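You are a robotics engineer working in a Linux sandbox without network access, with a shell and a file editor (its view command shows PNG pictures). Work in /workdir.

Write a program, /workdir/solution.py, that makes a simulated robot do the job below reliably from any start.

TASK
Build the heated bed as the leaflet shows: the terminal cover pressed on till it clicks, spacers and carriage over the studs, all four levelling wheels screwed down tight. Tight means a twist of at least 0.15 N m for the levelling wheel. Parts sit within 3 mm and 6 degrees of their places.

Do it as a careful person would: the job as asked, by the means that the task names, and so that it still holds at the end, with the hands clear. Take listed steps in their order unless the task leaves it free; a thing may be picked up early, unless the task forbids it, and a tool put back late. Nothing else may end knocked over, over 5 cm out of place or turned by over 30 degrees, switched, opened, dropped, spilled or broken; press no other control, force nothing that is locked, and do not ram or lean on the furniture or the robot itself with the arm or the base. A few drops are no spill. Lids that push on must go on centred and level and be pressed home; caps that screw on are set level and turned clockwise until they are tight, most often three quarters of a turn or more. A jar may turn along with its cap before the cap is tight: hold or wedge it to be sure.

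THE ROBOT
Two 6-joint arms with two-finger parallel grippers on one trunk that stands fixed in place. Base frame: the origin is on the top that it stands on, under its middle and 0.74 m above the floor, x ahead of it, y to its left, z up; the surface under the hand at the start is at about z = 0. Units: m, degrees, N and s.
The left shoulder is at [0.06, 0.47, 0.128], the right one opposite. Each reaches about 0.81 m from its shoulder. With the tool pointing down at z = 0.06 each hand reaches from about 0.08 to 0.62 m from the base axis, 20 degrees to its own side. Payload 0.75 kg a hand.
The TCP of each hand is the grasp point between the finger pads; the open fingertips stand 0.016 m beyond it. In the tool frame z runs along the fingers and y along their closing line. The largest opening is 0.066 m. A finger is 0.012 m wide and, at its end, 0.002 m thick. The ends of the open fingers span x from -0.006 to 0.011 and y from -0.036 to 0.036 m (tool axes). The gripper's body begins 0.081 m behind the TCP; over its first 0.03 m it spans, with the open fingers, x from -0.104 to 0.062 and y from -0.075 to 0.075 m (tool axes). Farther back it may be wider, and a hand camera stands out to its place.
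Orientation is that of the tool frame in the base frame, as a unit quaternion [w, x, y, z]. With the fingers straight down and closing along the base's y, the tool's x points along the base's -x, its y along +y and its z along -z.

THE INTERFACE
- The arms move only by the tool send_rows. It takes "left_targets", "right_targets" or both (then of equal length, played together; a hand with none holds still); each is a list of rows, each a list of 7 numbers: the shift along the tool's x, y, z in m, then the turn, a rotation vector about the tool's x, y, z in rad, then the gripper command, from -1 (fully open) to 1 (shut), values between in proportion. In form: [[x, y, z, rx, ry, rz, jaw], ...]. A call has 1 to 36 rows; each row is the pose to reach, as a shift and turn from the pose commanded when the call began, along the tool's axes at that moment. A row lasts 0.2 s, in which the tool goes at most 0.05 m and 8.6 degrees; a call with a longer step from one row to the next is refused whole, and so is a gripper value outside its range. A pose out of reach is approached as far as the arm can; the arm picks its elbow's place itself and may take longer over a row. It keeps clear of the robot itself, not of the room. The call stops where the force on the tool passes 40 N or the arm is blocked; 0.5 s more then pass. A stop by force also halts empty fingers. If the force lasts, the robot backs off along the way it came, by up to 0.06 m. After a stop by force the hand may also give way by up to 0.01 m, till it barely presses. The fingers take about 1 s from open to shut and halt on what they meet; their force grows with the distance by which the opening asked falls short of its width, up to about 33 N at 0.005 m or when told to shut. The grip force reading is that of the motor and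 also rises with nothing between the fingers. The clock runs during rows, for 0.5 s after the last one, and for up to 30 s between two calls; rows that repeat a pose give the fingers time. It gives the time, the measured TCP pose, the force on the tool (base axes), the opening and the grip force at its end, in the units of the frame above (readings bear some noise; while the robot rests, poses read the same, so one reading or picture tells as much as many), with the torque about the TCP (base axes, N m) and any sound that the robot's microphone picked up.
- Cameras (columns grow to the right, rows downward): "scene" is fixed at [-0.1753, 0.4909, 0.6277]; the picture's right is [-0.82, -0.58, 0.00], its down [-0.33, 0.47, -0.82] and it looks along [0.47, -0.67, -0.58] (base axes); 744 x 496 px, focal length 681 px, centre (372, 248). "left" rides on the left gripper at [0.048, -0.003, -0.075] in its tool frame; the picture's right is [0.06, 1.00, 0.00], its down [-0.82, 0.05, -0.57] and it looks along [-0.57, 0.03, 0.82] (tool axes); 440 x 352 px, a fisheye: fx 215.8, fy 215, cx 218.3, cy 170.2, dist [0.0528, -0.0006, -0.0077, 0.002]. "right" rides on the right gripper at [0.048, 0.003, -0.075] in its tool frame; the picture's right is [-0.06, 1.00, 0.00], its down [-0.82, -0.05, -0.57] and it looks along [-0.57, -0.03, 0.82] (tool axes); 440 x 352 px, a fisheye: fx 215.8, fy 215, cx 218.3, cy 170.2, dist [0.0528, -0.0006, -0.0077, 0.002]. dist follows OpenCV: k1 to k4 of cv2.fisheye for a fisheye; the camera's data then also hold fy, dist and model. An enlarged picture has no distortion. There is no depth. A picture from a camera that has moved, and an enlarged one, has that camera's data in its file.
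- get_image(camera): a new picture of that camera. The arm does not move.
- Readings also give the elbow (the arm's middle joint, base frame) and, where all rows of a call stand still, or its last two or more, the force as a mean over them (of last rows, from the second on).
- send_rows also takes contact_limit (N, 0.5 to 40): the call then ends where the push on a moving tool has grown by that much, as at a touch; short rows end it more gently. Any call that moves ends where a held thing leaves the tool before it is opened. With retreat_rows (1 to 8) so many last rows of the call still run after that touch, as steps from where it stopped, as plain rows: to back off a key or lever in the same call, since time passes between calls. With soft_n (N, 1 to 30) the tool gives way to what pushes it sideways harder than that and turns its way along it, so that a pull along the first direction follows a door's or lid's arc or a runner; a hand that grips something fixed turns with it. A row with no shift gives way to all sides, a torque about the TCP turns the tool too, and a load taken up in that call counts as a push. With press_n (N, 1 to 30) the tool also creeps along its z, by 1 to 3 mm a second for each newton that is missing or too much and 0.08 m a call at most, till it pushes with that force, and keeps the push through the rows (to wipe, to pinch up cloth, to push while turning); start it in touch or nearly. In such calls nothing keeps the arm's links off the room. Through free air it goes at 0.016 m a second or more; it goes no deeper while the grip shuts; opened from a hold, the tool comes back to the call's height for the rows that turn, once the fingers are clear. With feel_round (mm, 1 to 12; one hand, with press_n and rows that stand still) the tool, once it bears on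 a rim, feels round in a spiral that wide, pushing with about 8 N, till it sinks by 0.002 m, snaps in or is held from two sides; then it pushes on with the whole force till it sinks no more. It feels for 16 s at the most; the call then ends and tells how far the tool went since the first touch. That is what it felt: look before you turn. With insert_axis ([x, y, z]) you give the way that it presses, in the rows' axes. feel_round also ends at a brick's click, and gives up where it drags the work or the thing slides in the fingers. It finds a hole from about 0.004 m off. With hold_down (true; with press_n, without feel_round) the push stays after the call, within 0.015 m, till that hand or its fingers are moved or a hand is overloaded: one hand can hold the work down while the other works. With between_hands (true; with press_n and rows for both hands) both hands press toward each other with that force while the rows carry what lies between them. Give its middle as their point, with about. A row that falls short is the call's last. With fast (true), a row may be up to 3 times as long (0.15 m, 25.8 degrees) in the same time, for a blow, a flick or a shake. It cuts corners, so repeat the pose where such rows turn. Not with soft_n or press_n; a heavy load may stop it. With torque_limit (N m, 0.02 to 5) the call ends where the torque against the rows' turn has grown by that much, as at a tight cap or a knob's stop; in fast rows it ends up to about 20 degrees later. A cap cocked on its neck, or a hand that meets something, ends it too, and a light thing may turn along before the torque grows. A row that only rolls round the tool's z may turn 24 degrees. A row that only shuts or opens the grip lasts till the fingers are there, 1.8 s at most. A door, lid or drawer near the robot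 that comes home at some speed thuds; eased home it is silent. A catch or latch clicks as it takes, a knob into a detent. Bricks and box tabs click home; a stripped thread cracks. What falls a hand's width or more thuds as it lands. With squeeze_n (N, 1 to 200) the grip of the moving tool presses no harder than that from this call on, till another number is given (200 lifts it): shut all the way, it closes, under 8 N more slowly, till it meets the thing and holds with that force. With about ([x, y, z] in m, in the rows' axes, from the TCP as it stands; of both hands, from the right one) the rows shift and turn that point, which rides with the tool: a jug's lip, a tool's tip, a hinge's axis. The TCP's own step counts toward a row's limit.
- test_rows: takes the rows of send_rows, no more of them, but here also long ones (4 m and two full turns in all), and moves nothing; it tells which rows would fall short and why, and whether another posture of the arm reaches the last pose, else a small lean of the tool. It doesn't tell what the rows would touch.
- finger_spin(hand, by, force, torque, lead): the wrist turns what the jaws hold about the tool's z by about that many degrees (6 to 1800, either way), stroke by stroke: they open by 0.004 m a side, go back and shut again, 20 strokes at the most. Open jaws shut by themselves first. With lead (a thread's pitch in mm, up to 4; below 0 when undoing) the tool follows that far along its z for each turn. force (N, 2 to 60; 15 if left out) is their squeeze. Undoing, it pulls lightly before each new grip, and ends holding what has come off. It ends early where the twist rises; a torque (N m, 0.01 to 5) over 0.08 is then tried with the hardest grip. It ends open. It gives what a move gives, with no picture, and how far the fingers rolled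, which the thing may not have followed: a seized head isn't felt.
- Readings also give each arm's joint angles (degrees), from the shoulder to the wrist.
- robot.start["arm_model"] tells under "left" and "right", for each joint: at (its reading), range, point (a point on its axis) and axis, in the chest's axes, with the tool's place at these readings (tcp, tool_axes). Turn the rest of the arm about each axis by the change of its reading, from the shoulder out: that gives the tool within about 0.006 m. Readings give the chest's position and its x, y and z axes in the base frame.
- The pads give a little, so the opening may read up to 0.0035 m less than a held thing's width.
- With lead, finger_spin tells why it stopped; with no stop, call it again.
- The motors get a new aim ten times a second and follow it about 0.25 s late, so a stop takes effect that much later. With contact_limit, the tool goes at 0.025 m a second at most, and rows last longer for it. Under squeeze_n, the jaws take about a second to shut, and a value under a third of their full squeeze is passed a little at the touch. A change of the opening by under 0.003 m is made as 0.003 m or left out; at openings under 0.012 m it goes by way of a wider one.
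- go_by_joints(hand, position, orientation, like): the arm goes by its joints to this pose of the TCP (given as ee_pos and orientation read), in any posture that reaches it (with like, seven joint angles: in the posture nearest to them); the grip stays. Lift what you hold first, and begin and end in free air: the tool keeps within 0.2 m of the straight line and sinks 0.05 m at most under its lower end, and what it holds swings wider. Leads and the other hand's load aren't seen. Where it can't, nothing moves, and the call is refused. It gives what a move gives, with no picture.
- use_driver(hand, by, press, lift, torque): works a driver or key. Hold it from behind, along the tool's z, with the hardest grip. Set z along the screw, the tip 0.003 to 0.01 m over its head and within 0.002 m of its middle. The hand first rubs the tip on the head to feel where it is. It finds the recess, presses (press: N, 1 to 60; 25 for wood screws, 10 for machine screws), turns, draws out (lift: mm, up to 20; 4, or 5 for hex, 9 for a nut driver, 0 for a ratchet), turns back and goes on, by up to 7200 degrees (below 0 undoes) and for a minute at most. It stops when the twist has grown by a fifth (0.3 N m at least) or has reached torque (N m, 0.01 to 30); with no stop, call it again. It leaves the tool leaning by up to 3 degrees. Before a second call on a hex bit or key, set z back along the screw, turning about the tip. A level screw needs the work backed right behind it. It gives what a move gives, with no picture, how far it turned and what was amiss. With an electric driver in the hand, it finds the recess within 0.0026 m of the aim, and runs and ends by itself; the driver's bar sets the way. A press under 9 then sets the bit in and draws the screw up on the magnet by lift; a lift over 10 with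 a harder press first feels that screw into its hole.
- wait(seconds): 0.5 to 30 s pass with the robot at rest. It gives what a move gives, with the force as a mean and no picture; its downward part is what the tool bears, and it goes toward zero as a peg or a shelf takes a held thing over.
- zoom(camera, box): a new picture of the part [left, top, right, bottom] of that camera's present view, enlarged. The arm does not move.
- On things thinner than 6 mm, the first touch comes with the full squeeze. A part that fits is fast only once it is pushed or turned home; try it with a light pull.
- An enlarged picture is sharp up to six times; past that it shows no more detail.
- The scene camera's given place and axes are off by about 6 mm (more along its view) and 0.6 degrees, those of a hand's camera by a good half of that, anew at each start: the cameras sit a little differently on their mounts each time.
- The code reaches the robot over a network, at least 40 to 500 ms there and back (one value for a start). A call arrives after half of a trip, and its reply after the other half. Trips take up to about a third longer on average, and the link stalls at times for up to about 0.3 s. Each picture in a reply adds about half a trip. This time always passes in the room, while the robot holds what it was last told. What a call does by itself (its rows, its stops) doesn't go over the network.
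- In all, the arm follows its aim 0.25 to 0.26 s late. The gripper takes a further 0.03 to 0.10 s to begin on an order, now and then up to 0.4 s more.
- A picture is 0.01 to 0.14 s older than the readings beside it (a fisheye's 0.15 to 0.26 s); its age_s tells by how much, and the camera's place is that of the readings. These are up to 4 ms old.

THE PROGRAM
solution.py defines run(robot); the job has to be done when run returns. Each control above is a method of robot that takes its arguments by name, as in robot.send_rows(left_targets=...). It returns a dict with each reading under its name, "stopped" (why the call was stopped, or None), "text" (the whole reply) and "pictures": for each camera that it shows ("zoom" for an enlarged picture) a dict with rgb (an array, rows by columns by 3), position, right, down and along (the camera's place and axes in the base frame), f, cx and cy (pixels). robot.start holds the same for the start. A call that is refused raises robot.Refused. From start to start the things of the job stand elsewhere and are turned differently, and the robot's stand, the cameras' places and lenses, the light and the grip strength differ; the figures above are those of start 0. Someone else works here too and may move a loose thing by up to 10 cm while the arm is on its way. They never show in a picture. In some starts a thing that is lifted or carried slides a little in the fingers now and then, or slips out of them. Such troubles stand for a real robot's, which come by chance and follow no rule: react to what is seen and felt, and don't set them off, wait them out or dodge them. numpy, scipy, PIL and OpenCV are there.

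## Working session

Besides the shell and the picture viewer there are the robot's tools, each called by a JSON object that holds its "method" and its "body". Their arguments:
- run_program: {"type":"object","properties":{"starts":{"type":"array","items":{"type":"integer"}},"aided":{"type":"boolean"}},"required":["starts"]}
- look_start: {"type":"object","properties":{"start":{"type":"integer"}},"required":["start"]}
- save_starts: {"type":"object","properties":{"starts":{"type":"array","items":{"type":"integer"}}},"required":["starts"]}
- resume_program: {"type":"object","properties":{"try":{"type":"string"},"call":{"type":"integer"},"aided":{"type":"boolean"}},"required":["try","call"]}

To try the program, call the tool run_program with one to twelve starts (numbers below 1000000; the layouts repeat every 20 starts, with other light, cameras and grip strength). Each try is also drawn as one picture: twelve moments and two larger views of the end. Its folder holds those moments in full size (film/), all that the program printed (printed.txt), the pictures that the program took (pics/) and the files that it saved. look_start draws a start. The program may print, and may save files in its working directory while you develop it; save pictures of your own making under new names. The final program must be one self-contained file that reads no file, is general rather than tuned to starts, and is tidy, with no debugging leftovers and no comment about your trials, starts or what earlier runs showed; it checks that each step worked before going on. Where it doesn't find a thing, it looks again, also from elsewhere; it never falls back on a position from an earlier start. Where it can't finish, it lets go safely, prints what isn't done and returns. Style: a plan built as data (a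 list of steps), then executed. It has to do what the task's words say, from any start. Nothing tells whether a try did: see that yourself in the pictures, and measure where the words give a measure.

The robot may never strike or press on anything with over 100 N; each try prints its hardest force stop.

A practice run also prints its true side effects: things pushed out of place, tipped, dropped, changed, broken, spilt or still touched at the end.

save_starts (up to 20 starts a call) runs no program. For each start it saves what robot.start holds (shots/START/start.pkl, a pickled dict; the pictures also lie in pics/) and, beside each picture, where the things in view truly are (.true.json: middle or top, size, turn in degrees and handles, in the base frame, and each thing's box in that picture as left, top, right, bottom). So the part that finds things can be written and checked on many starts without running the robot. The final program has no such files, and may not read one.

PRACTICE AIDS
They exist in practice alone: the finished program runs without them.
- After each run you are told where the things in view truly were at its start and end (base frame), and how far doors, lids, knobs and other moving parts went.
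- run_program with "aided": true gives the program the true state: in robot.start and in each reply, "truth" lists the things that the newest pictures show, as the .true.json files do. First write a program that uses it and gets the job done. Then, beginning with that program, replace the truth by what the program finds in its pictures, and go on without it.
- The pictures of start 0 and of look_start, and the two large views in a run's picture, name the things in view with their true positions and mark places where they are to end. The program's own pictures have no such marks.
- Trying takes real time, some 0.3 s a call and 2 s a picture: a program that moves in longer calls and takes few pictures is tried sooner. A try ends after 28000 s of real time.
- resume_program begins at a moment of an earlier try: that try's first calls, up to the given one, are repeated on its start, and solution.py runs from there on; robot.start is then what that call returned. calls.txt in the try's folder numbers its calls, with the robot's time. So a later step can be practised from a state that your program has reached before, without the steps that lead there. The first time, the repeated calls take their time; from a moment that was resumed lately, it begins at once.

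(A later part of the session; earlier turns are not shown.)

```bash
cd /workdir && cat src/d_arm.py src/e_parts.py
```

```text
# ---------------------------------------------------------------------------------- arms

DOWN = frame(ry=180)
OPEN_GAP = 66.0
TRAVEL_HEIGHT = 100.0
JOINT_MIN = np.array([-170, -60, 21, -80, 15, -168])
JOINT_MAX = np.array([170, 77, 150, 80, 122, 168])
FRICTION_PLAY = np.array([0.35, 0.75, 0.65, 0.35, 0.3, 0.35])
SIDEWAYS = np.array([True, False, False, True, False, True])
WRIST_LIFT = np.array([0, 0, 0, 0, -1.7, 0])
SINKING_LAG = np.array([0, 0.6, 0.55, 0, -0.25, 0])
APPROACH = ((-2.5, -2.3), (-0.7, -2.1), (1.2, -1.8), (1.2, -1.4), (0, -1), (0, -0.5), (0, 0))
ERROR_SPREAD = np.array([0.7, 0.7, 0.7, 3, 3, 3, 5, 5, 5])


class Arm:
    """One arm and its camera.  Poses are true ones, unless they are called read poses."""

    def __init__(self, robot, side):
        self.robot, self.side, self.reading = robot, side, robot.start
        model = robot.start["arm_model"][side]
        shoulder, elbow, wrist = 1000 * np.array(model["point"])[[1, 3, 5]]
        chest = from_axes(1000 * np.array(robot.start["chest position"]), robot.start["chest axes"])
        self.shoulder = apply(chest, shoulder)
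        self.links = np.array([norm(elbow - shoulder), norm(wrist - elbow),
                               norm(1000 * np.array(model["tcp"]) - wrist)])
        self.sign = np.sign(self.shoulder[1])
        self.error, self.calibrated = np.zeros(9), False
        self.aim = self.read_pose()
        self.opening = OPEN_GAP
        self.sense = 0
        self.clicked = False
        self.drag = 0.0
        self.lag = np.array([0, 0.3, 0.3, 0, -0.3, 0])
        self.fisheye = robot.start["pictures"][side]
        self.mount = inv(self.aim) @ from_axes(
            1000 * np.array(self.fisheye["position"]),
            [self.fisheye[axis] for axis in ("right", "down", "along")])

    def joints(self, pose):
        """Swing, upper arm's lean, elbow's bend and the three wrist angles for a tool pose."""
        upper, fore, hand = self.links
        x, y, z = wrist = pose[:3, 3] - hand * pose[:3, 2] - self.shoulder
        bend = np.arccos(np.clip((wrist @ wrist - upper ** 2 - fore ** 2) / (2 * upper * fore), -1, 1))
        lean = (np.arctan2(np.hypot(x, y), z)
                - np.arctan2(fore * np.sin(bend), upper + fore * np.cos(bend)))
        swing, lean, bend = np.degrees([np.arctan2(y, x), lean, bend])
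        rest = frame(ry=-lean - bend) @ frame(rz=-swing) @ pose
        return np.r_[swing, lean, bend, np.degrees(np.arctan2(rest[1, 2], rest[0, 2])), tilt(rest),
                     np.degrees(np.arctan2(rest[2, 1], -rest[2, 0]))]

    def tool_pose(self, joints):
        upper, fore, hand = self.links
        return (frame(*self.shoulder, rz=joints[0]) @ frame(ry=joints[1])
                @ frame(z=upper, ry=joints[2]) @ frame(z=fore, rz=joints[3])
                @ frame(ry=joints[4]) @ frame(z=hand, rz=joints[5]))

    def to_true(self, read):
        return frame(*self.error[6:]) @ self.tool_pose(self.joints(read) + self.error[:6])

    def to_read(self, pose):
        return self.tool_pose(self.joints(frame(*-self.error[6:]) @ pose) - self.error[:6])

    def read_pose(self):
        turn = Rotation.from_quat(np.roll(self.reading[f"{self.side}_orientation"], -1))
        return frame(*1000 * np.array(self.reading[f"{self.side}_ee_pos"]),
                     *turn.as_rotvec(degrees=True))

    def pose(self):
        return self.to_true(self.read_pose())

    def gap(self):
        return 1000 * self.reading[f"{self.side}_finger_gap"]

    def force(self):
        return self.reading[f"{self.side}_wrist_force"][2]

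    def strain(self, pose, hover=30.0):
        """How awkward it is to work at a pose and just above it; infinite if out of reach."""
        low, high = self.joints(pose), self.joints(raised(pose, hover))
        above = self.joints(raised(pose, max(hover, TRAVEL_HEIGHT - pose[2, 3])))
        if any((q < JOINT_MIN).any() or (q > JOINT_MAX).any() for q in (low, high)) or above[2] < 13:
            return np.inf
        return max(0, 38 - high[2]) / 8 + max(0, abs(low[5]) - 60) / 60 + abs(low[3]) / 40

    def ask(self, control, **arguments):
        try:
            return getattr(self.robot, control)(**arguments)
        except self.robot.Refused as refusal:
            raise Setback(str(refusal)) from refusal

    def send(self, reads, **options):
        """Go through some read poses; tell whether the call ran without being stopped."""
        jaw = float(np.clip(1 - 2 * self.opening / OPEN_GAP, -1, 1))
        steps = [unframe(inv(self.aim) @ read) for read in reads]
        rows = [[*step[:3] / 1000, *np.radians(step[3:]), jaw] for step in steps]
        self.reading = self.ask("send_rows", **{f"{self.side}_targets": rows}, **options)
        self.aim = reads[-1]
        sounds = self.reading["text"].partition("heard:")[2]
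        self.clicked |= "snap" in sounds or "click" in sounds
        if self.reading["stopped"]:
            self.aim, self.sense = self.read_pose(), 0
        return not self.reading["stopped"]

    def run_through(self, reads):
        if not self.send(reads):
            raise Setback(self.reading["stopped"])

    def take_up(self, sense):
        """The aim at which friction is about to let the tool sink (1), rest (0) or rise (-1)."""
        change, self.sense = sense - self.sense, sense
        return self.tool_pose(self.joints(self.aim) + change * SINKING_LAG)

    def set_gap(self, gap, **options):
        self.opening = gap
        self.send([self.take_up(0)] * 3, **options)

    def line(self, start, end, step=30.0):
        """Read poses along a straight line, turning as the joints' ranges allow."""
        first, last = self.joints(start), self.joints(end)
        turn = abs(last - first)
        count = max(norm(end[:3, 3] - start[:3, 3]) / step, (turn.sum() - turn[2]) / 8)
        reads = []
        for share in np.linspace(0, 1, int(count) + 2)[1:]:
            reads.append(self.tool_pose(first + share * (last - first)))
            reads[-1][:3, 3] = start[:3, 3] + share * (end[:3, 3] - start[:3, 3])
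        return reads

    def travel(self, pose, gap=None):
        """Go up, across and down to a pose, and on the way open the fingers to a gap."""
        self.opening = gap or self.opening
        end = self.to_read(pose)
        corners = [self.aim, end]
        if norm(difference(end, self.aim)[[0, 1, 3, 4, 5]]) > 15:
            corners[1:1] = [raised(read, max(0, TRAVEL_HEIGHT - read[2, 3])) for read in corners]
        reads = [read for pair in zip(corners, corners[1:]) for read in self.line(*pair)]
        self.sense = 0
        for first in range(0, len(reads), 20):
            self.run_through(reads[first:first + 20] + reads[first:first + 20][-1:])

    def park(self):
        if self.sign * self.aim[1, 3] < 330:
            self.rise((140 if self.sign * self.aim[1, 3] > 150 else TRAVEL_HEIGHT) - self.aim[2, 3])
            self.travel(frame(280, 360 * self.sign, 250) @ DOWN)

    def rise(self, height):
        if height > 0:
            start = self.take_up(-1)
            self.run_through([start] + self.line(start, raised(start, height), 8))

    def settle(self, pose, tolerance=np.inf):
        """Come down to a pose in free air until the tool rests within a tolerance of it.

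        Friction holds each joint back by a fixed amount as long as it comes from the same
        side, so the tool backs off for every approach and aims beyond the pose by that lag.
        """
        read = self.to_read(pose)
        for attempt in range(7):
            end = self.joints(read) + self.lag
            way = [self.tool_pose(end + FRICTION_PLAY * np.where(SIDEWAYS, side, down) + WRIST_LIFT * down)
                   for side, down in APPROACH]
            self.run_through(self.line(self.aim, way[0]) + way)
            self.sense = 1
            self.lag += (end - self.joints(self.read_pose()) - self.lag) * (0.6 if attempt else 1)
            miss = difference(read, self.read_pose())
            if max(norm(miss[:2]), abs(miss[2]) / 3) < tolerance * (1 + attempt / 10):
                return

    def lower(self, height, step=3.0):
        """Go straight on down to a height; give how far above it the tool is held up."""
        start = self.take_up(1)
        self.run_through(self.line(start, raised(start, height - self.pose()[2, 3]), step))
        return self.pose()[2, 3] - height

    def shift(self, pose):
        """Aim anew at a pose within a few mm; the tool then presses on nothing that it touches."""
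        self.sense = 1 if pose[2, 3] < self.pose()[2, 3] + 1 else -1
        joints = self.joints(self.to_read(pose)) + self.lag + (self.sense - 1) * SINKING_LAG
        self.send(self.line(self.aim, self.tool_pose(joints)))

    def wiggle(self):
        """Rock the joints so that friction lets the tool yield to what guides it."""
        rest = self.joints(self.aim)
        self.run_through([self.tool_pose(rest + (-1) ** (index // 2) * size * FRICTION_PLAY * (1, 0.5, -0.5, 1, 1, 1))
                          for index, size in enumerate(np.linspace(1.5, 0.6, 12))] + [self.aim])

    def slide_down(self, height):
        """Go down to about a height, wiggling where something catches; tell whether it got there."""
        if self.lower(height) > 6:
            self.wiggle()
        return self.pose()[2, 3] < height + 6

    def press(self, force):
        """Push down ever harder until something clicks or a force is reached; then ease off."""
        start = self.aim
        while not self.clicked and self.force() < force and start[2, 3] - self.aim[2, 3] < 70:
            self.run_through(self.line(self.aim, raised(self.aim, -4), 2))
        self.run_through(self.line(self.aim, start, 10))
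        self.sense = 0

    def roll(self, turn, sense=0):
        """Roll the last joint; give the torque about the vertical that it then bears."""
        start = self.take_up(sense)
        parts = np.linspace(0, turn, int(abs(turn) / 23) + 2)
        self.run_through([start @ frame(rz=part) for part in parts])
        return self.reading[f"{self.side}_torque"][2]

    def feel_drag(self):
        """Measure the last joint's own friction, in free air."""
        self.roll(-80)
        self.drag = np.mean([self.roll(10) for _ in range(12)])

    def viewpoint(self, target, reach, yaw=0.0, sight=19.0):
        """A pose from which the camera looks down at a point from this far away."""
        x, y = (target - self.shoulder)[:2]
        ahead = self.mount[:3, 3] + reach * frame(ry=-sight)[:3, 2]
        for lean in (0, 10, 20, 30, 40):
            pose = (frame(*target, rz=np.degrees(np.arctan2(y, x))) @ frame(ry=-lean)
                    @ frame(rz=yaw) @ DOWN @ frame(*-ahead))
            if self.strain(pose, 0) < 4:
                return pose
        return None

    def look(self, points=None, tool=None):
        """A whole picture, or one enlarged round some points, given where the tool is."""
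        tool = self.pose() if tool is None else tool
        if points is None:
            picture = self.ask("get_image", camera=self.side)["pictures"][self.side]
        else:
            pixels = View(self.fisheye, tool @ self.mount).project(points)
            size = np.array(self.fisheye["rgb"].shape[1::-1])
            low = np.clip(pixels.min(axis=0), 0, size - 60)
            high = np.clip(pixels.max(axis=0), low + 60, size)
            reply = self.ask("zoom", camera=self.side, box=[int(n) for n in (*low, *high)])
            picture = reply["pictures"]["zoom"]
        view = View(picture, tool @ self.mount)
        view.hide(fingers(self.gap()), tool)
        return view

    def find_mount(self):
        """Find where the camera sits on the hand, from the fingertips against the table."""
        for x, y in ((130, 140), (140, 240), (150, 60), (280, 200)):
            self.travel(frame(x, y * self.sign, 120) @ DOWN)
            view = self.look(box(20, 50, 16, 16) + (4, 0, 0), np.eye(4))
            view.hidden[:] = 0
            pose, score = best_fit(view, fingers(self.gap()), [frame(x) for x in (0, -6, 6)],
                                   (8, 3, 8, 0.2, 0.2, 0.3), 8, darkness)
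            if score > 0.8:
                self.mount = inv(pose) @ self.mount
                return
        raise Setback(f"the {self.side} camera does not show the fingertips")


# --------------------------------------------------------------------------------- parts

@dataclass(eq=False)
class Kind:
    name: str
    count: int
    shape: list
    cue: object      # the measure of colour in which its edges stand out
    half: tuple      # half the size of what the fingers hold
    is_round: bool
    tipped: tuple    # the turns that lay it on a side
    grasp: tuple     # where its middle is held, in the tool's frame
    squeeze: float   # N
    steepest: float  # how far the tool may lean when it puts the part on


COVER = Kind("terminal cover", 1, COVER_SHAPE, shades, half=(9, 14, 6.5), is_round=False,
             tipped=(frame(ry=90), frame(rx=90)), grasp=(3, 0, 13), squeeze=40, steepest=24)
SPACER = Kind("spacer", 4, SPACER_SHAPE, redness, half=(8, 8, 9), is_round=True,
              tipped=(frame(ry=90),), grasp=(3, 0, 13), squeeze=12, steepest=24)
CARRIAGE = Kind("carriage", 1, CARRIAGE_SHAPE, shades, half=(22, 13.5, 7), is_round=False,
                tipped=(), grasp=(4, 0, 13), squeeze=40, steepest=30)
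WHEEL = Kind("levelling wheel", 4, WHEEL_SHAPE, redness, half=(18, 18, 5.5), is_round=True,
             tipped=(), grasp=(0, 0, 13), squeeze=40, steepest=4)


@dataclass(eq=False)
class Part:
    kind: Kind
    pose: np.ndarray

    def corners(self):
        return apply(self.pose, np.vstack(self.kind.shape))

    def surroundings(self, margin):
        """Points that enclose the part with a margin."""
        return (self.corners()[:, None] + box(margin, margin, -margin, margin)).reshape(-1, 3)

    def rested(self, ground):
        return Part(self.kind, raised(self.pose, ground - self.corners()[:, 2].min()))


def level(bed, like):
    """The bed's pose made level and of the right height, facing the same way as another."""
    about_face = 180 if bed[:3, 0] @ like[:3, 0] < 0 else 0
    return frame(*bed[:2, 3], MAT_HEIGHT, rz=heading(bed) + about_face)


def fit_bed(view, bed, parts, slack=(3, 3, 1.5, 0.4, 0.4, 1)):
    """Fit the rim of the bed's mat, as far as it shows past these parts on it."""
    hand = view.hidden
    for searches in ((8, 4), (3,)):
        view.hidden = hand.copy()
        for part in parts:
            view.hide(part.kind.shape, bed @ part.pose, 2)
        bed, score = max((fit(view, MAT, bed, slack, search, darkness, False)
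                          for search in searches), key=itemgetter(1))
    view.hidden = hand
    return bed, score


def find_bed(view, known=None, parts=()):
    """The bed's pose if a picture shows the whole of it; the pale terminal marks its x."""
    guesses = [guess @ frame(rz=turn) for guess in search_flat(view, MAT, MAT_HEIGHT)
               for turn in (0, 90)]
    if known is not None:
        guesses = [known, *(level(guess, known) for guess in guesses)]
    pose, score = max((fit_bed(view, guess, parts, (5, 5, 10, 3, 3, 4)) for guess in guesses),
                      key=itemgetter(1))
    if score < 0.85 or not view.shows(view.project(apply(pose, MAT[0]))).all():
        return None
    if known is None:
        terminal = box(2, 8, 9, 9) + (46, 0, 0)
        known = max((pose, pose @ frame(rz=180)),
                    key=lambda bed: view.colours(apply(bed, terminal)).mean())
    return level(pose, known)


def find_carriage(view):
    guesses = search_flat(view, CARRIAGE_SHAPE, 20)
    pose, score = best_fit(view, CARRIAGE_SHAPE, guesses, (5, 5, 5, 1, 1, 4), 6, shades)
    return [Part(CARRIAGE, pose)] if score > 0.75 else []


def coloured_blobs(view, wood):
    """The kind, the middle and the size of each green, orange or red patch, in pixels."""
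    rgb = cv2.GaussianBlur(view.rgb, (0, 0), 0.7)
    red, green, blue = np.moveaxis(rgb, 2, 0)
    hue = (green - blue) / np.maximum(red - blue, 1)
    greenish = (redness(rgb) < wood - 34) & (green > 1.15 * blue) & (green > 25)
    reddish = (redness(rgb) > wood + 25) & (red > 30)
    for mask in (greenish, reddish):
        opened = cv2.morphologyEx(np.uint8(mask & (view.hidden == 0)), cv2.MORPH_OPEN,
                                  np.ones((3, 3), np.uint8))
        count, labels, stats, middles = cv2.connectedComponentsWithStats(opened)
        for label in sorted(range(1, count), key=lambda n: -stats[n, cv2.CC_STAT_AREA]):
            is_orange = np.median(hue[labels == label]) > 0.27
            kind = COVER if mask is greenish else SPACER if is_orange else WHEEL
            yield kind, middles[label], stats[label, cv2.CC_STAT_AREA]


def find_coloured_parts(view, bed):
    """The covers, spacers and wheels below a camera, each with whether it shows whole."""
    board = apply(bed, np.mgrid[-110:110:8, -260:260:8, -3:-2].reshape(3, -1).T)
    colours = view.colours(board[view.shows(view.project(board))])
    wood = np.median(redness(colours[colours[:, 0] >= np.median(colours[:, 0])]))
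    for kind, pixel, area in coloured_blobs(view, wood):
        point = view.on_plane(pixel, MAT_HEIGHT)
        if point is None:
            continue
        x, y, _ = apply(inv(bed), point)
        ground = MAT_HEIGHT + BOARD[:, 2].max() if (abs(np.r_[x, y]) < BOARD[-1, :2]).all() else 0
        point = view.on_plane(pixel, ground + 1.2 * kind.half[2])
        size = area / view.scale(point) ** 2 / (np.pi * kind.half[0] * kind.half[1])
        if (0.4 < size < 5 and point[0] > 70 and x < 150 and abs(y) < 350
                and view.overlooks(point[None])):
            yield Part(kind, frame(*point)), size > 0.75


def identify(view, part):
    """The exact pose of a part that lies about there, whichever way up; None if there is none."""
    kind = part.kind
    if kind is CARRIAGE:
        guesses = [part.pose, *search_flat(view, kind.shape, 20)]
    else:
        guesses = [frame(*part.pose[:3, 3], rz=yaw) @ turn
                   for turn in (np.eye(4), *kind.tipped) for yaw in range(0, 180, 20)]
    fits = [fit(view, kind.shape, guess, (5, 5, 4, 0.7, 0.7, 20), 4, kind.cue) for guess in guesses]
    pose, score = max(fits, key=itemgetter(1))
    if score < 0.9:
        leaning = best_fit(view, kind.shape, [flat for flat, _ in fits], (5, 5, 4, 25, 25, 25), 3,
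                           kind.cue)
        if leaning[1] > score + 0.1:
            pose, score = leaning
    return pose if score > 0.6 else None


def hollow_down(view, pose):
    """A cover's pose with z toward its closed top, from the broad face that a picture shows."""
    if apply(inv(pose), view.camera[:3, 3])[2] < 0:
        pose = pose @ frame(ry=180)
    steps = np.linspace(-1, 1, 15)
    square = np.array([(u, v, 1) for s in steps for u, v in ((s, 1), (s, -1), (1, s), (-1, s))])
    rim, inside = (shades(view.colours(apply(pose, square * size), blur=1.5))
                   for size in ((8.1, 13.1, 6.5), (5, 10, 6.5)))
    is_hollow = np.median(abs(rim - inside)[:, 1]) > 6
    return pose @ frame(ry=180) if is_hollow else pose
```

```bash
cd /workdir && cat src/f_plan.py src/g_workplace.py
```

```text
# ------------------------------------------------------------------------------ planning

FINGER_ROOM = 14.0   # how much wider than a part the fingers open
DETOUR_COST = 16.0   # of putting a part down on the way, against the costs of awkward grips
LEANS = (0, -10, 10, -20, 20, -28, 28, -35, 35)


@cache
def hand_points(width):
    """Points on the fingers, both open and shut on a part, and under the gripper and its camera."""
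    shares = np.linspace(0, 1, 14)[:, None, None] ** 1.6
    corners = FINGER_TIP + shares * (FINGER_ROOT - FINGER_TIP)
    finger = np.vstack([(1 - s) * corners[:, :2] + s * corners[:, 2:]
                        for s in np.linspace(0, 1, 5)]).reshape(-1, 3)
    pair = [(finger + (0, gap / 2, 0)) * (1, side, 1)
            for gap in (width, width + FINGER_ROOM) for side in (-1, 1)]
    body = np.mgrid[-104:62:18j, -75:75:16j, -81:-81:1j].reshape(3, -1).T
    camera = np.mgrid[50:70:3j, -24:24:6j, -60:-60:1j].reshape(3, -1).T
    return np.vstack([*pair, body, camera])


class Terrain:
    """The heights of the things on the table, on a grid of 1 mm."""

    CORNER, SIZE = np.array([-100, -600]), np.array([900, 1200])

    def __init__(self, bed, parts):
        self.bed = bed
        solids = ([apply(bed, piece) for piece in FIXTURE]
                  + [apply(part.pose, piece) for part in parts for piece in part.kind.shape])
        heights = np.zeros(self.SIZE, np.float32)
        for solid in sorted(solids, key=lambda points: points[:, 2].max()):
            cv2.fillConvexPoly(heights, cv2.convexHull(self.cells(solid)[:, ::-1].copy()),
                               solid[:, 2].max())
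        self.grown = {margin: cv2.dilate(heights, cv2.getStructuringElement(
            cv2.MORPH_ELLIPSE, (2 * margin + 1,) * 2)) for margin in (0, 1, 4, 8)}

    def cells(self, points):
        return np.int32(np.clip(np.round(points[..., :2] - self.CORNER), 0, self.SIZE - 1))

    def height(self, points, margin=0):
        cells = self.cells(points)
        return self.grown[margin][cells[..., 0], cells[..., 1]]

    def headroom(self, points, margin=1):
        return (points[:, 2] - self.height(points, margin)).min()

    def risk(self, hand):
        """How close the hand comes to things, to the leaflet and to what is beside the board."""
        if self.headroom(hand) < -1:
            return np.inf
        x, y, z = apply(inv(self.bed), hand).T
        leaflet = max(0, (x - 145 - 0.5 * (z + MAT_HEIGHT)).max())
        beside = max(0, np.minimum(abs(y) - 320, 130 - z).max())
        close = sum(cost for margin, cost in ((1, 5), (4, 2), (8, 1))
                    if self.headroom(hand, margin) < 1)
        return close + leaflet / 4 + beside / 20

    def free_spots(self, radius):
        """Level places, in the middle of the table and round the bed, where a part has room."""
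        spots = np.mgrid[130:440:12, -200:200:12].reshape(2, -1).T
        level = np.uint8(cv2.morphologyEx(self.grown[0], cv2.MORPH_GRADIENT, np.ones((3, 3))) == 0)
        room = cv2.distanceTransform(level, cv2.DIST_L2, 5)[tuple(self.cells(spots).T)] - radius
        ground = self.height(spots)
        usable = (room > 6) & (ground < MAT_HEIGHT - 1)
        return np.c_[spots, ground][usable], room[usable]


@dataclass
class Grip:
    arm: Arm
    closing: np.ndarray   # the fingers' closing line in the part's frame
    lean: float           # the tool's lean about that line
    cost: float = 0.0

    def width(self, kind):
        return 2 * (kind.half[0] if kind.is_round else abs(self.closing) @ kind.half)

    def tool(self, part, terrain):
        """The tool's pose, lifted as far as the fingertips need; and that lift."""
        closing = part.pose[:3, :3] @ self.closing
        down = np.array([0, 0, -1]) + closing[2] * closing
        pose = from_axes(part.pose[:3, 3], [np.cross(closing, down), closing, down])
        pose = pose @ frame(ry=self.lean) @ inv(frame(*part.kind.grasp))
        floating = np.clip(terrain.headroom(part.corners(), 0), -3, 3)
        hand = apply(pose, hand_points(self.width(part.kind)))
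        lift = max(0, 2.2 + floating - terrain.headroom(hand))
        return raised(pose, lift), lift


def above(part, tool, width):
    """The tool's pose raised until the fingertips just clear the part's top."""
    tips = apply(tool, hand_points(width))[:, 2].min()
    return raised(tool, part.corners()[:, 2].max() + 4 - tips)


def closing_lines(part):
    axis = part.pose[:3, 2]
    if not part.kind.is_round:
        lines = [sign * line for line in np.eye(3)[:2] for sign in (1, -1)]
        return [line for line in lines if abs(part.pose[2, :3] @ line) < 0.4]
    if abs(axis[2]) > 0.97:
        return [frame(rz=yaw)[:3, 0] for yaw in range(0, 360, 15)]
    across = np.cross(axis, (0, 0, 1)) @ part.pose[:3, :3]
    return [sign * across / norm(across) for sign in (1, -1)]


def possible_grips(arms, part, terrain):
    """The ways to take a part, best first, each with where it puts the part in the hand."""
    grips = []
    above_middle = part.corners()[:, 2].max() - part.pose[2, 3]
    for closing, lean in product(closing_lines(part), LEANS):
        grip = Grip(None, closing, lean)
        tool, lift = grip.tool(part, terrain)
        if lift > above_middle:
            continue
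        cost = terrain.risk(apply(tool, hand_points(grip.width(part.kind)))) + lift / 2 + abs(lean) / 12
        for arm in arms:
            grips.append((Grip(arm, closing, lean, cost + arm.strain(tool)),
                          right_way_up(part.kind, inv(tool) @ part.pose)))
    return sorted((g for g in grips if g[0].cost < np.inf), key=lambda g: g[0].cost)


def right_way_up(kind, held):
    """A spacer is the same either way up: take the end toward the hand as its top."""
    return held @ frame(rx=180) if kind is SPACER and held[2, 2] > 0 else held


def best_seating(arm, step, held, width, terrain):
    """The cost of putting a held part on its seat, and the seat as turned for that."""
    options = [(np.inf, None)]
    lean = 180 - tilt(held)
    if lean < step.kind.steepest:
        for yaw in range(0, 360, 15 if step.kind.is_round else 180):
            seat = frame(*step.seat, rz=yaw)
            tool = terrain.bed @ seat @ inv(held)
            cost = arm.strain(tool, step.entry + 15) + lean / 12
            if cost < np.inf:
                in_view = apply(tool, (30, 0, 0))[:2] - terrain.bed[:2, 3]
                options.append((cost + terrain.risk(apply(tool, hand_points(width)))
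                                + norm(in_view) / 20, seat))
    return min(options, key=itemgetter(0))


def best_setting(arm, finisher, kind, held, width, terrain):
    """The cost and the tool's pose for putting a held part down as upright as can be,
    within easy reach of the arm that is to fit it."""
    radius = norm(np.vstack(kind.shape)[:, :2], axis=1).max()
    spots, room = terrain.free_spots(radius)
    stretch = [np.maximum(0, norm((spots - a.shoulder)[:, :2], axis=1) - 520) for a in (arm, finisher)]
    costs = np.maximum(0, 45 - room) / 6 + stretch[0] / 25 + stretch[1] / 10
    upright = np.degrees(np.arctan2(held[0, 2], -held[2, 2]))
    leans = {float(np.clip(upright, -limit, limit)) for limit in (35, 28, 20)}
    options = [(np.inf, None)]
    for index, yaw, lean in product(np.argsort(costs)[:12:2], range(0, 360, 30), leans):
        part = Part(kind, frame(*spots[index], rz=yaw) @ DOWN @ frame(ry=lean) @ held)
        part.pose[:2, 3] = spots[index, :2]
        tool = part.rested(spots[index, 2]).pose @ inv(held)
        cost = costs[index] + arm.strain(tool) + tilt(part.pose) / 2
        if cost < min(options, key=itemgetter(0))[0]:
            options.append((cost + terrain.risk(apply(tool, hand_points(width))), tool))
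    return min(options, key=itemgetter(0))


def plan_grip(arms, finisher, part, step, terrain):
    """The best way to take a part, and whether it can go straight to its seat from there."""
    grips = possible_grips(arms, part, terrain)
    least, best = DETOUR_COST, None
    for grip, held in grips:
        if grip.cost < least - 1:
            cost = grip.cost + best_seating(grip.arm, step, held, grip.width(part.kind), terrain)[0]
            least, best = min((least, best), (cost, grip), key=itemgetter(0))
    if best:
        return best, True
    least = np.inf
    for grip, held in sorted(grips, key=lambda g: g[0].cost + max(0, 145 - tilt(g[1])) / 2)[:8]:
        cost = grip.cost + best_setting(grip.arm, finisher, part.kind, held,
                                        grip.width(part.kind), terrain)[0]
        least, best = min((least, best), (cost, grip), key=itemgetter(0))
    if best is None:
        raise Setback(f"there is no room to take the {part.kind.name}")
    return best, False


# ----------------------------------------------------------------------------- workplace

# Places (x, y toward the arm's own side) and turns of the hand from which to search the table.
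OVERVIEWS = (((370, 135, 0), (210, 135, 0)),
             ((400, 270, -50), (260, 30, 60), (200, 280, 40)),
             ((380, 60, 100), (150, 130, -70), (330, 300, 70)))


@dataclass
class Hold:
    """A part in a hand."""
    arm: Arm
    kind: Kind
    pose: np.ndarray   # in the tool's frame
    width: float
    seat: np.ndarray = None   # where it is to go, in the bed's frame

    def seated(self, bed):
        """The tool's pose with the part on its seat; for a wheel it stands along the stud."""
        held = self.pose
        if self.kind is WHEEL:
            held = frame(*held[:3, 3], rz=heading(held)) @ frame(rx=180)
        return bed @ self.seat @ inv(held)


class Workplace:
    """What is known of the bed and the parts, and the ways to look at them."""

    def __init__(self, robot):
        self.arms = [Arm(robot, "right"), Arm(robot, "left")]
        self.bed = None
        self.loose = []    # parts, in the base frame
        self.fitted = []   # parts, in the bed's frame
        self.hold = None

    def use(self, arm):
        """Clear the way for an arm."""
        for other in self.arms:
            if other is not arm:
                other.park()
        return arm

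    def nearest_arm(self, point):
        return min(self.arms, key=lambda arm: norm(arm.shoulder - point))

    def built(self, bed):
        return [Part(part.kind, bed @ part.pose) for part in self.fitted]

    def terrain(self, without=None):
        return Terrain(self.bed, self.built(self.bed) + [p for p in self.loose if p is not without])

    def look(self, arm, points=None):
        view = arm.look(points)
        if self.hold:
            view.hide(self.hold.kind.shape, self.hold.arm.pose() @ self.hold.pose, 2)
        return view

    def overviews(self, arm, places):
        for x, y, yaw in places:
            self.use(arm).travel(frame(x, y * arm.sign, 250, rz=yaw * arm.sign) @ DOWN,
                                 None if self.hold else OPEN_GAP)
            yield self.look(arm)

    def prepare(self):
        """Find the cameras' mounts, the bed, the arms' errors and the loose parts."""
        for arm in self.arms:
            if not arm.calibrated:
                self.use(arm).find_mount()
                arm.feel_drag()
                if self.bed is None:
                    self.search_bed(arm)
                self.calibrate(arm)
        if not self.loose:
            self.search_bed(self.arms[0])
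            for arm in self.arms:
                self.survey(arm, OVERVIEWS[0])

    def search_bed(self, arm):
        """Find the bed roughly, or see that it is still in its place."""
        for view in self.overviews(arm, chain([(290, 70, 0)], *OVERVIEWS)):
            bed = find_bed(view, self.bed, self.fitted)
            if bed is not None:
                if self.bed is None or distance(bed, self.bed) > 12:
                    self.bed = bed
                return
        raise Setback("the bed is nowhere to be seen")

    def calibrate(self, arm):
        """Find how far the arm's readings are off, from how it sees the bed from several sides."""
        seen = []
        for yaw in (0, 70, -70, 35, -35, 100, -100):
            viewpoint = arm.viewpoint(self.bed[:3, 3], 215, yaw, 12)
            if viewpoint is None or len(seen) == 3:
                continue
            self.use(arm).travel(viewpoint)
            view = arm.look(apply(self.bed, box(95, 100, 0, 0)))
            guesses = [level(guess, self.bed) for guess in search_flat(view, MAT, MAT_HEIGHT)]
            pose, score = best_fit(view, MAT, [self.bed, *guesses], (8, 8, 10, 3, 3, 4), 7,
                                   darkness, False)
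            if score > 0.82:
                seen.append((arm.read_pose(), inv(arm.pose()) @ pose))
                self.adjust(arm, seen)
        if len(seen) < 2:
            raise Setback(f"the {arm.side} camera does not show the bed")
        arm.calibrated = True

    def adjust(self, arm, seen):
        """Choose the arm's errors, and with the first arm the bed's place, to fit what was seen."""
        start, freedom = self.bed, 30.0 if arm is self.arms[0] else 0.01

        def misfit(values):
            arm.error = values[:9] * ERROR_SPREAD
            self.bed = nudged(start, freedom * np.r_[values[9:11], 0, 0, 0, values[11]])
            misses = [difference(arm.to_true(read) @ bed, self.bed) for read, bed in seen]
            return np.r_[np.ravel(np.divide(misses, (0.5, 0.5, 0.5, 0.2, 0.2, 0.2))), values]

        misfit(least_squares(misfit, np.zeros(12), diff_step=1e-4).x)

    def survey(self, arm, places):
        """Look over the table for the loose parts."""
        for view in self.overviews(arm, places):
            if not any(part.kind is CARRIAGE for part in self.loose + self.fitted):
                self.loose += find_carriage(view)
            self.scan(view)

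    def scan(self, view):
        """Bring the list of the small loose parts up to date with a picture."""
        for part in self.built(self.bed):
            view.hide(part.kind.shape, part.pose, 0.03 * view.camera[2, 3])
        self.loose = [part for part in self.loose if part.kind is CARRIAGE
                      or not view.overlooks(part.surroundings(3)[::5])]
        new = []
        for part, whole in find_coloured_parts(view, self.bed):
            same = [other for other in self.loose + new if other.kind is part.kind
                    and distance(other.pose, part.pose) < 1.5 * part.kind.half[1] + 4]
            if not same or whole and not set(same) & set(new):
                self.loose = [other for other in self.loose if other not in same]
                new.append(part)
        wanted = [kind for kind in (COVER, SPACER, WHEEL)
                  if sum(part.kind is kind for part in self.fitted) < kind.count]
        self.loose += [part for part in new if part.kind in wanted]

    def choose(self, kind, arm):
        """A loose part of a kind: one that lies on the bed, else the nearest to an arm."""
        for places in ((), *OVERVIEWS):
            for looker in self.arms:
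                self.survey(looker, places)
            parts = [part for part in self.loose if part.kind is kind]
            if parts:
                return min(parts, key=lambda part: (distance(part.pose, self.bed) > 75,
                                                    norm(part.pose[:3, 3] - arm.shoulder)))
        raise Setback(f"no loose {kind.name} is to be seen")

    def approach(self, part):
        """Bring a camera over a part; give that arm, and the part as it is found from there."""
        kind = part.kind
        for _ in range(3):
            middle = part.pose[:3, 3]
            arm = min(self.arms, key=lambda a: norm(a.shoulder - middle) + 0.2 * abs(a.aim[1, 3]))
            viewpoint = arm.viewpoint(middle, 210 if kind is CARRIAGE else 165)
            if viewpoint is None:
                self.loose.remove(part)
                raise Setback(f"a {kind.name} lies out of reach")
            self.use(arm).travel(viewpoint, OPEN_GAP)
            self.scan(arm.look())
            shift, part = min(((distance(p.pose, part.pose), p) for p in self.loose
                               if p.kind is kind), key=itemgetter(0), default=(np.inf, None))
            if shift < 15:
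                return arm, part
            if shift > 130:
                break
        self.loose = []
        raise Setback(f"the {kind.name} has been moved")

    def inspect(self, part):
        """Look at a part from close by; give it with its exact pose."""
        arm, part = self.approach(part)
        view = arm.look(part.surroundings(14))
        pose = identify(view, part)
        if pose is None or any(other.kind is part.kind and distance(other.pose, pose) < 12
                               for other in self.built(self.bed)):
            self.loose.remove(part)
            raise Setback(f"what looked like a loose {part.kind.name} is none")
        part.pose = pose
        if part.kind is COVER:
            part.pose = (hollow_down(view, pose) if abs(pose[2, 2]) > 0.6
                         else self.see_tipped_cover(arm, part))
        return part

    def see_tipped_cover(self, arm, part):
        """The pose of a cover that lies on a side, from a look at one of its broad faces."""
        middle, axis = part.pose[:3, 3], part.pose[:3, 2]
        viewpoints = [arm.viewpoint(middle, 160, yaw, 42) for yaw in range(-120, 121, 20)]
        viewpoints = [pose for pose in viewpoints if pose is not None]
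        viewpoints.sort(key=lambda pose: -abs(axis @ (apply(pose, arm.mount[:3, 3]) - middle)))
        for viewpoint in viewpoints[:3]:
            arm.travel(viewpoint)
            view = arm.look(part.surroundings(14))
            guesses = [nudged(part.pose, (x, y, 0, 0, 0, 0))
                       for x, y in product((0, -5, 5), repeat=2)]
            pose, score = best_fit(view, COVER_SHAPE, guesses, (5, 5, 4, 3, 3, 4), 3, shades)
            if score > 0.75:
                return part.pose @ inv(pose) @ hollow_down(view, pose)
        raise Setback("the cover's open side can't be made out")

    def see_bed(self, arm, parts):
        """The bed's exact pose as an arm sees it from where it is, past these parts on it."""
        view = self.look(arm, apply(self.bed, box(66, 73, 0, 0)))
        bed, score = fit_bed(view, self.bed, parts)
        if score < 0.85:
            bed, score = max((fit_bed(view, frame(x, y) @ self.bed, parts)
                              for x, y in product((0, -9, 9), repeat=2)), key=itemgetter(1))
        if score < 0.7:
            self.loose = []
            raise Setback("the bed's rim is not where it was expected")
        self.bed = level(bed, self.bed)
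        return bed

    def check_grip(self):
        if not -5 < self.hold.arm.gap() - self.hold.width < 3:
            raise Setback(f"the fingers don't hold the {self.hold.kind.name} as they should")

    def see_held(self):
        """Measure how the part sits between the fingers."""
        hold, kind = self.hold, self.hold.kind
        view = hold.arm.look(Part(kind, hold.pose).surroundings(6), np.eye(4))
        spin, spins = (10, (0, 15)) if kind is WHEEL else (2, (0,))
        pose, score = fit(view, kind.shape, hold.pose, (2, 1, 2, 1, 3, spin), 2.5, kind.cue)
        if score < 0.8:
            guesses = [nudged(hold.pose, (0, 0, slide, 0, pitch, yaw))
                       for slide, pitch, yaw in product((0, 4), (0, -12, 12), spins)]
            other = best_fit(view, kind.shape, guesses, (4, 1, 4, 2, 12, spin), 5, kind.cue)
            if other[1] > score + 0.05:
                pose, score = other
        if score < 0.5:
            raise Setback(f"the {kind.name} can't be made out in the fingers")
        hold.pose = pose
```

```bash
cd /workdir && cat src/h_job.py; cat dev/wrap.py; cat dev/sm.sh dev/lg.sh dev/ed.py
```

```text
# ------------------------------------------------------------------------------- the job

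ATTEMPTS = 10
PRESS_FORCE = 32.0   # N
TWIST = 0.25         # N m, beyond the wrist's own friction
STROKE = 300.0       # how far the wrist rolls back: a whole number of a wheel's lobes


class Job(Workplace):
    """The handling of the parts."""

    def __init__(self, robot):
        super().__init__(robot)
        self.placed = None    # the hold in which the present step's part was last put on

    def carry_out(self, step):
        """Do a step, trying again after setbacks; tell whether it is done."""
        self.placed = None
        for _ in range(ATTEMPTS):
            try:
                self.prepare()
                self.empty_hand(step)
                self.fit_part(step)
                return True
            except Setback as setback:
                print(f"{step.name}: {setback}")
        return False

    def fit_part(self, step):
        """Go on with the part that already sits on the seat, or else fetch one."""
        part = self.see_seat(step)[0] if self.placed else None
        if part:
            arm = self.placed.arm
            tool = arm.pose()
            tool[:3, 3] += part.pose[:3, 3] - apply(tool, part.kind.grasp)
            self.close_on(arm, part, tool, self.placed.width)
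        else:
            self.fetch(step)
            self.put_on(step)
        try:
            step.fasten(self)
        finally:
            self.let_go()
        part, height = self.see_seat(step)
        if part is None or height > 2.8:
            raise Setback(f"the {step.kind.name} is not down on its seat")
        self.fitted.append(Part(step.kind, frame(*step.seat)))

    def see_seat(self, step):
        """The part that sits on a step's seat and how far above it, if there is one."""
        arm, kind = self.use(self.placed.arm), step.kind
        for turn in (0, 25):
            seat = self.placed.seat @ frame(rz=turn if kind.is_round else 0)
            arm.travel(raised(self.bed @ seat @ inv(self.placed.pose), 40 + turn),
                       self.placed.width + FINGER_ROOM)
            seat = self.see_bed(arm, [*self.fitted, Part(kind, seat)]) @ seat
            view = arm.look(Part(kind, seat).surroundings(9))
            guesses = [seat @ frame(z=height, rz=yaw) for height in (0, 4)
                       for yaw in ((0, 10, 20) if kind is WHEEL else (0,))]
            slack = (0.7, 0.7, 3, 1, 1, 10 if kind is WHEEL else 1)
            pose, score = best_fit(view, kind.shape, guesses, slack, 2.5, kind.cue)
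            if score > 0.55 and distance(pose, seat) < 3:
                return Part(kind, pose), pose[2, 3] - seat[2, 3]
        self.placed, self.loose = None, []
        return None, None

    # ---- taking and leaving

    def fetch(self, step):
        """Get a part into a hand so that it can go on its seat, by way of the table if need be."""
        finisher = self.nearest_arm(apply(self.bed, step.seat))
        part = self.choose(step.kind, finisher)
        for _ in range(5):
            part = self.inspect(part)
            grip, direct = plan_grip(self.arms, finisher, part, step, self.terrain(without=part))
            self.pick_up(part, grip)
            if direct:
                return
            part = self.set_down(finisher)
        raise Setback(f"the {step.kind.name} won't stand up")

    def pick_up(self, part, grip):
        arm, kind, width = self.use(grip.arm), part.kind, grip.width(part.kind)
        terrain = self.terrain(without=part)
        hover = above(part, grip.tool(part, terrain)[0], width)
        arm.travel(raised(hover, 35), width + FINGER_ROOM)
        arm.settle(raised(hover, 10))
        view = arm.look(part.surroundings(10))
        pose, score = max((fit(view, kind.shape, part.pose, (4, 4, 2, 0.7, 0.7, 3), search, kind.cue)
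                           for search in (3, 7)), key=itemgetter(1))
        if score < 0.6:
            raise Setback(f"the {kind.name} has been moved")
        part.pose = pose
        self.close_on(arm, part, grip.tool(part, terrain)[0], width)
        self.loose.remove(part)
        arm.rise(22)
        self.check_grip()
        self.see_held()

    def close_on(self, arm, part, tool, width):
        """Come down over a part and shut the fingers on it."""
        arm.settle(above(part, tool, width), 0.7 if part.kind is WHEEL else 1.2)
        if arm.lower(tool[2, 3]) > 4.5:
            raise Setback("the fingers have landed on something")
        held = right_way_up(part.kind, inv(arm.pose()) @ part.pose)
        held[1, 3] = 0
        self.hold = Hold(arm, part.kind, held, width)
        arm.set_gap(0, squeeze_n=part.kind.squeeze)

    def let_go(self):
        if self.hold:
            hold, self.hold = self.hold, None
            hold.arm.shift(hold.arm.pose())
            hold.arm.set_gap(hold.width + FINGER_ROOM)
            hold.arm.rise(35)

    def set_down(self, finisher):
        hold, arm = self.hold, self.hold.arm
        _, tool = best_setting(arm, finisher, hold.kind, hold.pose, hold.width, self.terrain())
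        if tool is None:
            raise Setback(f"there is no room to put the {hold.kind.name} down")
        arm.travel(raised(tool, 40))
        arm.settle(raised(tool, 16))
        arm.lower(tool[2, 3] - 2)
        self.loose.append(Part(hold.kind, tool @ hold.pose))
        self.let_go()
        return self.loose[-1]

    def empty_hand(self, step):
        """Put down what a setback has left in the fingers; if it is gone, forget the table."""
        if self.hold:
            self.hold.arm.rise(10)
            if self.hold.arm.gap() > 4:
                self.set_down(self.nearest_arm(apply(self.bed, step.seat)))
            else:
                self.let_go()
                self.loose = []

    def withdraw(self, step):
        """Leave the hands empty and clear of the work."""
        with suppress(Setback):
            self.empty_hand(step)
        for action in (self.let_go, *(arm.park for arm in self.arms)):
            with suppress(Setback):
                action()

    # ---- putting on and fastening

    def line_up(self, step):
        """Bring the held part exactly over its seat; give the tool's pose with it put on."""
        hold, arm, bed = self.hold, self.hold.arm, self.bed
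        _, hold.seat = best_seating(arm, step, hold.pose, hold.width, self.terrain())
        if hold.seat is None:
            raise Setback(f"the {hold.kind.name} sits badly in the fingers")
        arm.travel(raised(hold.seated(bed), step.entry + 35))
        arm.settle(raised(hold.seated(bed), step.entry + 15))
        for attempt in range(5):
            self.check_grip()
            self.see_held()
            if 180 - tilt(hold.pose) > hold.kind.steepest + 3:
                raise Setback(f"the {hold.kind.name} has tilted in the fingers")
            if attempt < 2:
                bed = self.see_bed(arm, self.fitted)
            miss = difference(raised(bed @ hold.seat, step.entry + 3.5), arm.pose() @ hold.pose)
            if attempt and max(norm(miss[:2]), 0 if hold.kind.is_round else abs(miss[5])) < 0.7:
                break
            arm.settle(raised(hold.seated(bed), step.entry + 3.5), 0.55)
        return raised(hold.seated(bed), step.rest)

    def put_on(self, step):
        """Lower the held part over its studs or the terminal until it rests."""
        arm = self.hold.arm
        for _ in range(3):
            resting = self.line_up(step)[2, 3]
            self.placed, arm.clicked = self.hold, False
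            if all(arm.slide_down(resting + height)
                   for height in sorted({max(step.entry - step.rest - 9, -2.5), -2.5})[::-1]):
                return
            arm.rise(step.entry + 10)
        raise Setback(f"the {step.kind.name} keeps catching")

    def leave_loose(self):
        """A spacer or the carriage only has to lie on what is under it."""

    def press_home(self):
        """Let go of the cover and press on its middle with the shut fingertips till it clicks."""
        arm = self.hold.arm
        tool = arm.pose()
        tool[:3, 3] += apply(tool @ self.hold.pose, (0, 0, 6.5)) - apply(tool, (4, 0, 16))
        self.let_go()
        if not arm.clicked:
            arm.set_gap(4)
            arm.settle(raised(tool, 10), 1.5)
            arm.lower(tool[2, 3])
            arm.press(PRESS_FORCE)
            arm.rise(25)
        if not arm.clicked:
            raise Setback("the cover has not clicked")

    def tighten(self):
        """Turn the wheel a little at a time, with new grips as needed, until it is tight."""
        arm, twists = self.hold.arm, [TWIST]
        for _ in range(150):
            if arm.joints(arm.aim)[5] > STROKE / 2 - 7:
                self.grip_anew()
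            twists.append(arm.roll(20 if twists[-1] < 0.6 * TWIST else 6, 1) - arm.drag)
            self.check_grip()
            if min(twists[-2:]) > TWIST:
                return
        raise Setback("the wheel does not get tight")

    def grip_anew(self):
        """Open the fingers, roll them back round the wheel, clear of the carriage, and shut them."""
        hold, arm = self.hold, self.hold.arm
        arm.shift(arm.pose())
        arm.set_gap(hold.width + 9)
        for _ in range(3):
            self.see_held()
            wheel = apply(arm.pose(), hold.pose[:3, 3])
            arm.shift(frame(*wheel, rz=heading(arm.pose())) @ frame(z=WHEEL.grasp[2], rx=180))
            if abs(arm.pose()[2, 3] - wheel[2] - WHEEL.grasp[2]) < 1.5:
                break
        arm.roll(-STROKE)
        arm.set_gap(0)


# ------------------------------------------------------------------------------ the plan

@dataclass
class Step:
    name: str
    kind: Kind
    seat: tuple     # where the part's middle ends, in the bed's frame
    entry: float    # how far above that it first meets its studs or the terminal
    rest: float     # how far above that it rests until it is fastened
    fasten: object


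PLAN = [
    Step("press the terminal cover on", COVER, (46, 0, 6.5), 9, 0.5, Job.press_home),
    *(Step(f"put a spacer over stud {number}", SPACER, (x, y, 9), STUD_HEIGHT, 0, Job.leave_loose)
      for number, (x, y) in enumerate(STUDS, 1)),
    Step("put the carriage over the studs", CARRIAGE, (0, 0, 28), 13, 0, Job.leave_loose),
    *(Step(f"screw a wheel down on stud {number}", WHEEL, (x, y, 26.5), 10, 3.3, Job.tighten)
      for number, (x, y) in enumerate(STUDS, 1)),
]


def run(robot):
    job = Job(robot)
    done = list(takewhile(job.carry_out, PLAN))
    job.withdraw(PLAN[min(len(done), len(PLAN) - 1)])
    for step in PLAN[len(done):]:
        print(f"Not done: {step.name}")
    if len(done) == len(PLAN):
        print("The bed is built.")
"""dev wrapper: logs calls, pictures and fits"""
import sys,pickle,time,numpy as np,cv2
sys.path.insert(0,'/workdir/dev')
import sol, dbg
from sol import *
class Rec:
    def __init__(s,robot):
        s._r=robot; s.start=robot.start; s.Refused=robot.Refused; s.n=0; s.f=open('log.txt','w'); s.truth=None; s.flush=lambda:None
    def log(s,*a): print(*a,file=s.f,flush=True)
    def checkpoint(s,J):
        for a in J.arms: a.robot=None
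        os.makedirs('ck',exist_ok=True); pickle.dump(J,open(f'ck/{s.n}.pkl','wb')); s.log('checkpoint',s.n)
        for a in J.arms: a.robot=s
    def __getattr__(s,name):
        fn=getattr(s._r,name)
        def g(**kw):
            s.flush(); r=fn(**kw); s.n+=1
            if 'truth' in r: s.truth=r['truth']
            o=' '.join(k[0].upper()+str(len(v)) if k.endswith('targets') else f'{k}={v}' for k,v in kw.items())
            h='left' if 'left_targets' in kw or kw.get('hand')=='left' else 'right'
            if h+'_ee_pos' in r and name not in('zoom','get_image'):
                extra=[l for l in r['text'].split('\n') if not l.startswith(('clock','left_','right_','chest','right joints','left joints'))]
                s.log(f"#{s.n} t={r['clock']:.0f}",name,o,(np.array(r[h+'_ee_pos'])*1e3).round(1),'F',np.array(r[h+'_wrist_force']),'Tz',r[h+'_torque'][2],'gap',round(r[h+'_finger_gap']*1e3,1),r[h+'_gripper_force'],*extra)
            else: s.log(f'#{s.n}',name,o)
            return r
        return g

import os,traceback,functools
NAMES={id(MAT):'mat',id(COVER_SHAPE):'cover',id(SPACER_SHAPE):'spacer',id(WHEEL_SHAPE):'wheel',id(CARRIAGE_SHAPE):'carriage'}
def instrument(R):
    os.makedirs('fits',exist_ok=True); real=sol.fit; cur={}
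    def flush():
        if cur:
            v=cur['view']; b=max(cur['res'],key=lambda r:r[0][1]); (T,sc),shape,guess=b[0],b[1],b[2]
            R.log(f"   fit#{cur['n']}",NAMES.get(id(shape),'fingers'),f"n={len(cur['res'])} score={sc:.2f}",unframe(T)[:3].round(1),'d',difference(T,guess).round(1),'tilt',round(tilt(T),1))
            cv2.imwrite(f"fits/{cur['n']:04d}_{NAMES.get(id(shape),'f')}.png",dbg.draw(v,[(shape,guess,(255,0,0)),(shape,T,(0,255,0))],f"#{cur['n']} {sc:.2f}",1.3))
            rgb=v.rgb; v.rgb=rgb.astype(np.uint8)
            pickle.dump((v,[(r[0],NAMES.get(id(r[1]),r[1]),r[2],[getattr(x,'__name__',x) for x in r[3]]) for r in cur['res']]),open(f"fits/{cur['n']:04d}.pkl",'wb')); v.rgb=rgb
            cur.clear()
    def fit(view,shape,guess,*a,**k):
        if cur and (cur['view'] is not view or len(cur['res'][0][1])!=len(shape)): flush()
        r=real(view,shape,guess,*a,**k)
        cur.setdefault('view',view); cur.setdefault('n',R.n); cur.setdefault('res',[]).append((r,shape,guess,a)); return r
    sol.fit=fit; R.flush=flush
    def trace(cls,name,show=None):
        f=getattr(cls,name)
        @functools.wraps(f)
        def g(self,*a,**k):
            if name not in('settle','lower','see_held','see_bed','survey','close_on','press'): flush(); R.log('>',name,*[getattr(getattr(x,'kind',x),'name',getattr(x,'side','')) for x in a if not isinstance(x,np.ndarray)])
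            n=R.n
            try: r=f(self,*a,**k)
            except Setback as e: flush(); raise
            flush()
            if show and (name!='survey' or R.n>n): R.log('  =',name,*show(self,r,a,R.n-n))
            return r
        setattr(cls,name,g)
    for n in('inspect','pick_up','set_down','line_up','see_bed','let_go','see_tipped_cover','tighten','press_home','close_on'): trace(Job,n)
    trace(Job,'see_held',lambda s,r,a,n:(s.hold.pose[:3,3].round(1),'axis',s.hold.pose[:3,2].round(2),'gap',round(s.hold.arm.gap(),1)))
    trace(Job,'see_seat',lambda s,r,a,n:(r[1] and round(r[1],1),))
    trace(Job,'calibrate',lambda s,r,a,n:(a[0].error,unframe(s.bed)))
    trace(Job,'survey',lambda s,r,a,n:[(p.kind.name.split()[-1][:2],*p.pose[:2,3].round().astype(int).tolist()) for p in s.loose] if n else '')
    trace(Arm,'settle',lambda s,r,a,n:(n,difference(s.pose(),a[0]).round(1)))
    trace(Arm,'lower',lambda s,r,a,n:(round(r,1),'F',s.force()))
    trace(Arm,'press',lambda s,r,a,n:(r,n))
    trace(Arm,'wiggle')
    pg=sol.plan_grip
    def plan_grip(*a):
        t=time.time(); r=pg(*a); R.log('  = plan',r[0].arm.side,'lean',r[0].lean,'cost',round(r[0].cost,1),'direct',r[1],'closing',(a[2].pose[:3,:3]@r[0].closing).round(2),f'{time.time()-t:.1f}s'); return r
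    sol.plan_grip=plan_grip
    co=Job.carry_out
    def carry_out(self,step):
        flush(); R.checkpoint(self); R.log('=====',step.name); return co(self,step)
    Job.carry_out=carry_out
    def pr(*a): flush(); R.log('** SAY',*a); print(*a)
    sol.print=pr

def main(robot,ck=None,first=0):
    R=Rec(robot); instrument(R)
    if ck:
        R.n=int(os.path.basename(ck)[:-4]); J=restore(R,'/workdir/runs/'+ck); sol.PLAN=PLAN[len(J.fitted):]; sol.Job=lambda r:(setattr(sol,'Job',Job),J)[1]
    try: sol.run(R)
    except Exception: R.flush(); R.log(traceback.format_exc()); print('CRASH',traceback.format_exc()[-600:])
    R.flush()

def restore(R,path):
    J=pickle.load(open(path,'rb')); K={k.name:k for k in(COVER,SPACER,CARRIAGE,WHEEL)}
    for p in J.loose+J.fitted+[h for h in(J.hold,J.placed) if h]: p.kind=K[p.kind.name]
    for a in J.arms: a.robot=R; a.__dict__.setdefault('clicked',False); a.__dict__.setdefault('drag',0.06)
    return J
#!/bin/bash
# summary of runs with a prefix
for d in /workdir/runs/$1*; do echo "$(basename $d): t=$(grep -o '^#[0-9]* t=[0-9]*' $d/log.txt | tail -1) steps=$(grep -c '^=====' $d/log.txt) relays=$(grep -c '^> set_down' $d/log.txt) wiggles=$(grep -c '^> wiggle' $d/log.txt)"; grep -n '^\*\* SAY\|Error\|stopped\|heard' $d/log.txt | grep -v 'Not done\|heard: snap$\|torque\|twist' | sed 's/ send_rows.*gap/ gap/; s/; the commanded.*//' | cut -c1-170 | head -${2:-12}; done
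#!/bin/bash
# usage: lg.sh run [from-pattern]  : compact log
grep -v '^#' /workdir/runs/$1/log.txt | sed -n "/${2:-inspect}/,\$p" | grep -v '^ *File\|^ *[~^]*$' | sed 's/  */ /g; s/\[ /[/g; s/np.float64//g' | cut -c1-${3:-150}
def sub(p,*pairs):
    p='/workdir/src/'+p; s=open(p).read()
    for a,b in pairs:
        assert s.count(a)==1,(p,a,s.count(a)); s=s.replace(a,b)
    open(p,'w').write(s)
def between(p,a,b,new):
    """replace from the start of a up to the start of b"""
    p='/workdir/src/'+p; s=open(p).read(); assert s.count(a)==1,(a,s.count(a)); i=s.index(a); j=s.index(b,i+1) if b else len(s)
    open(p,'w').write(s[:i]+new+s[j:])
```

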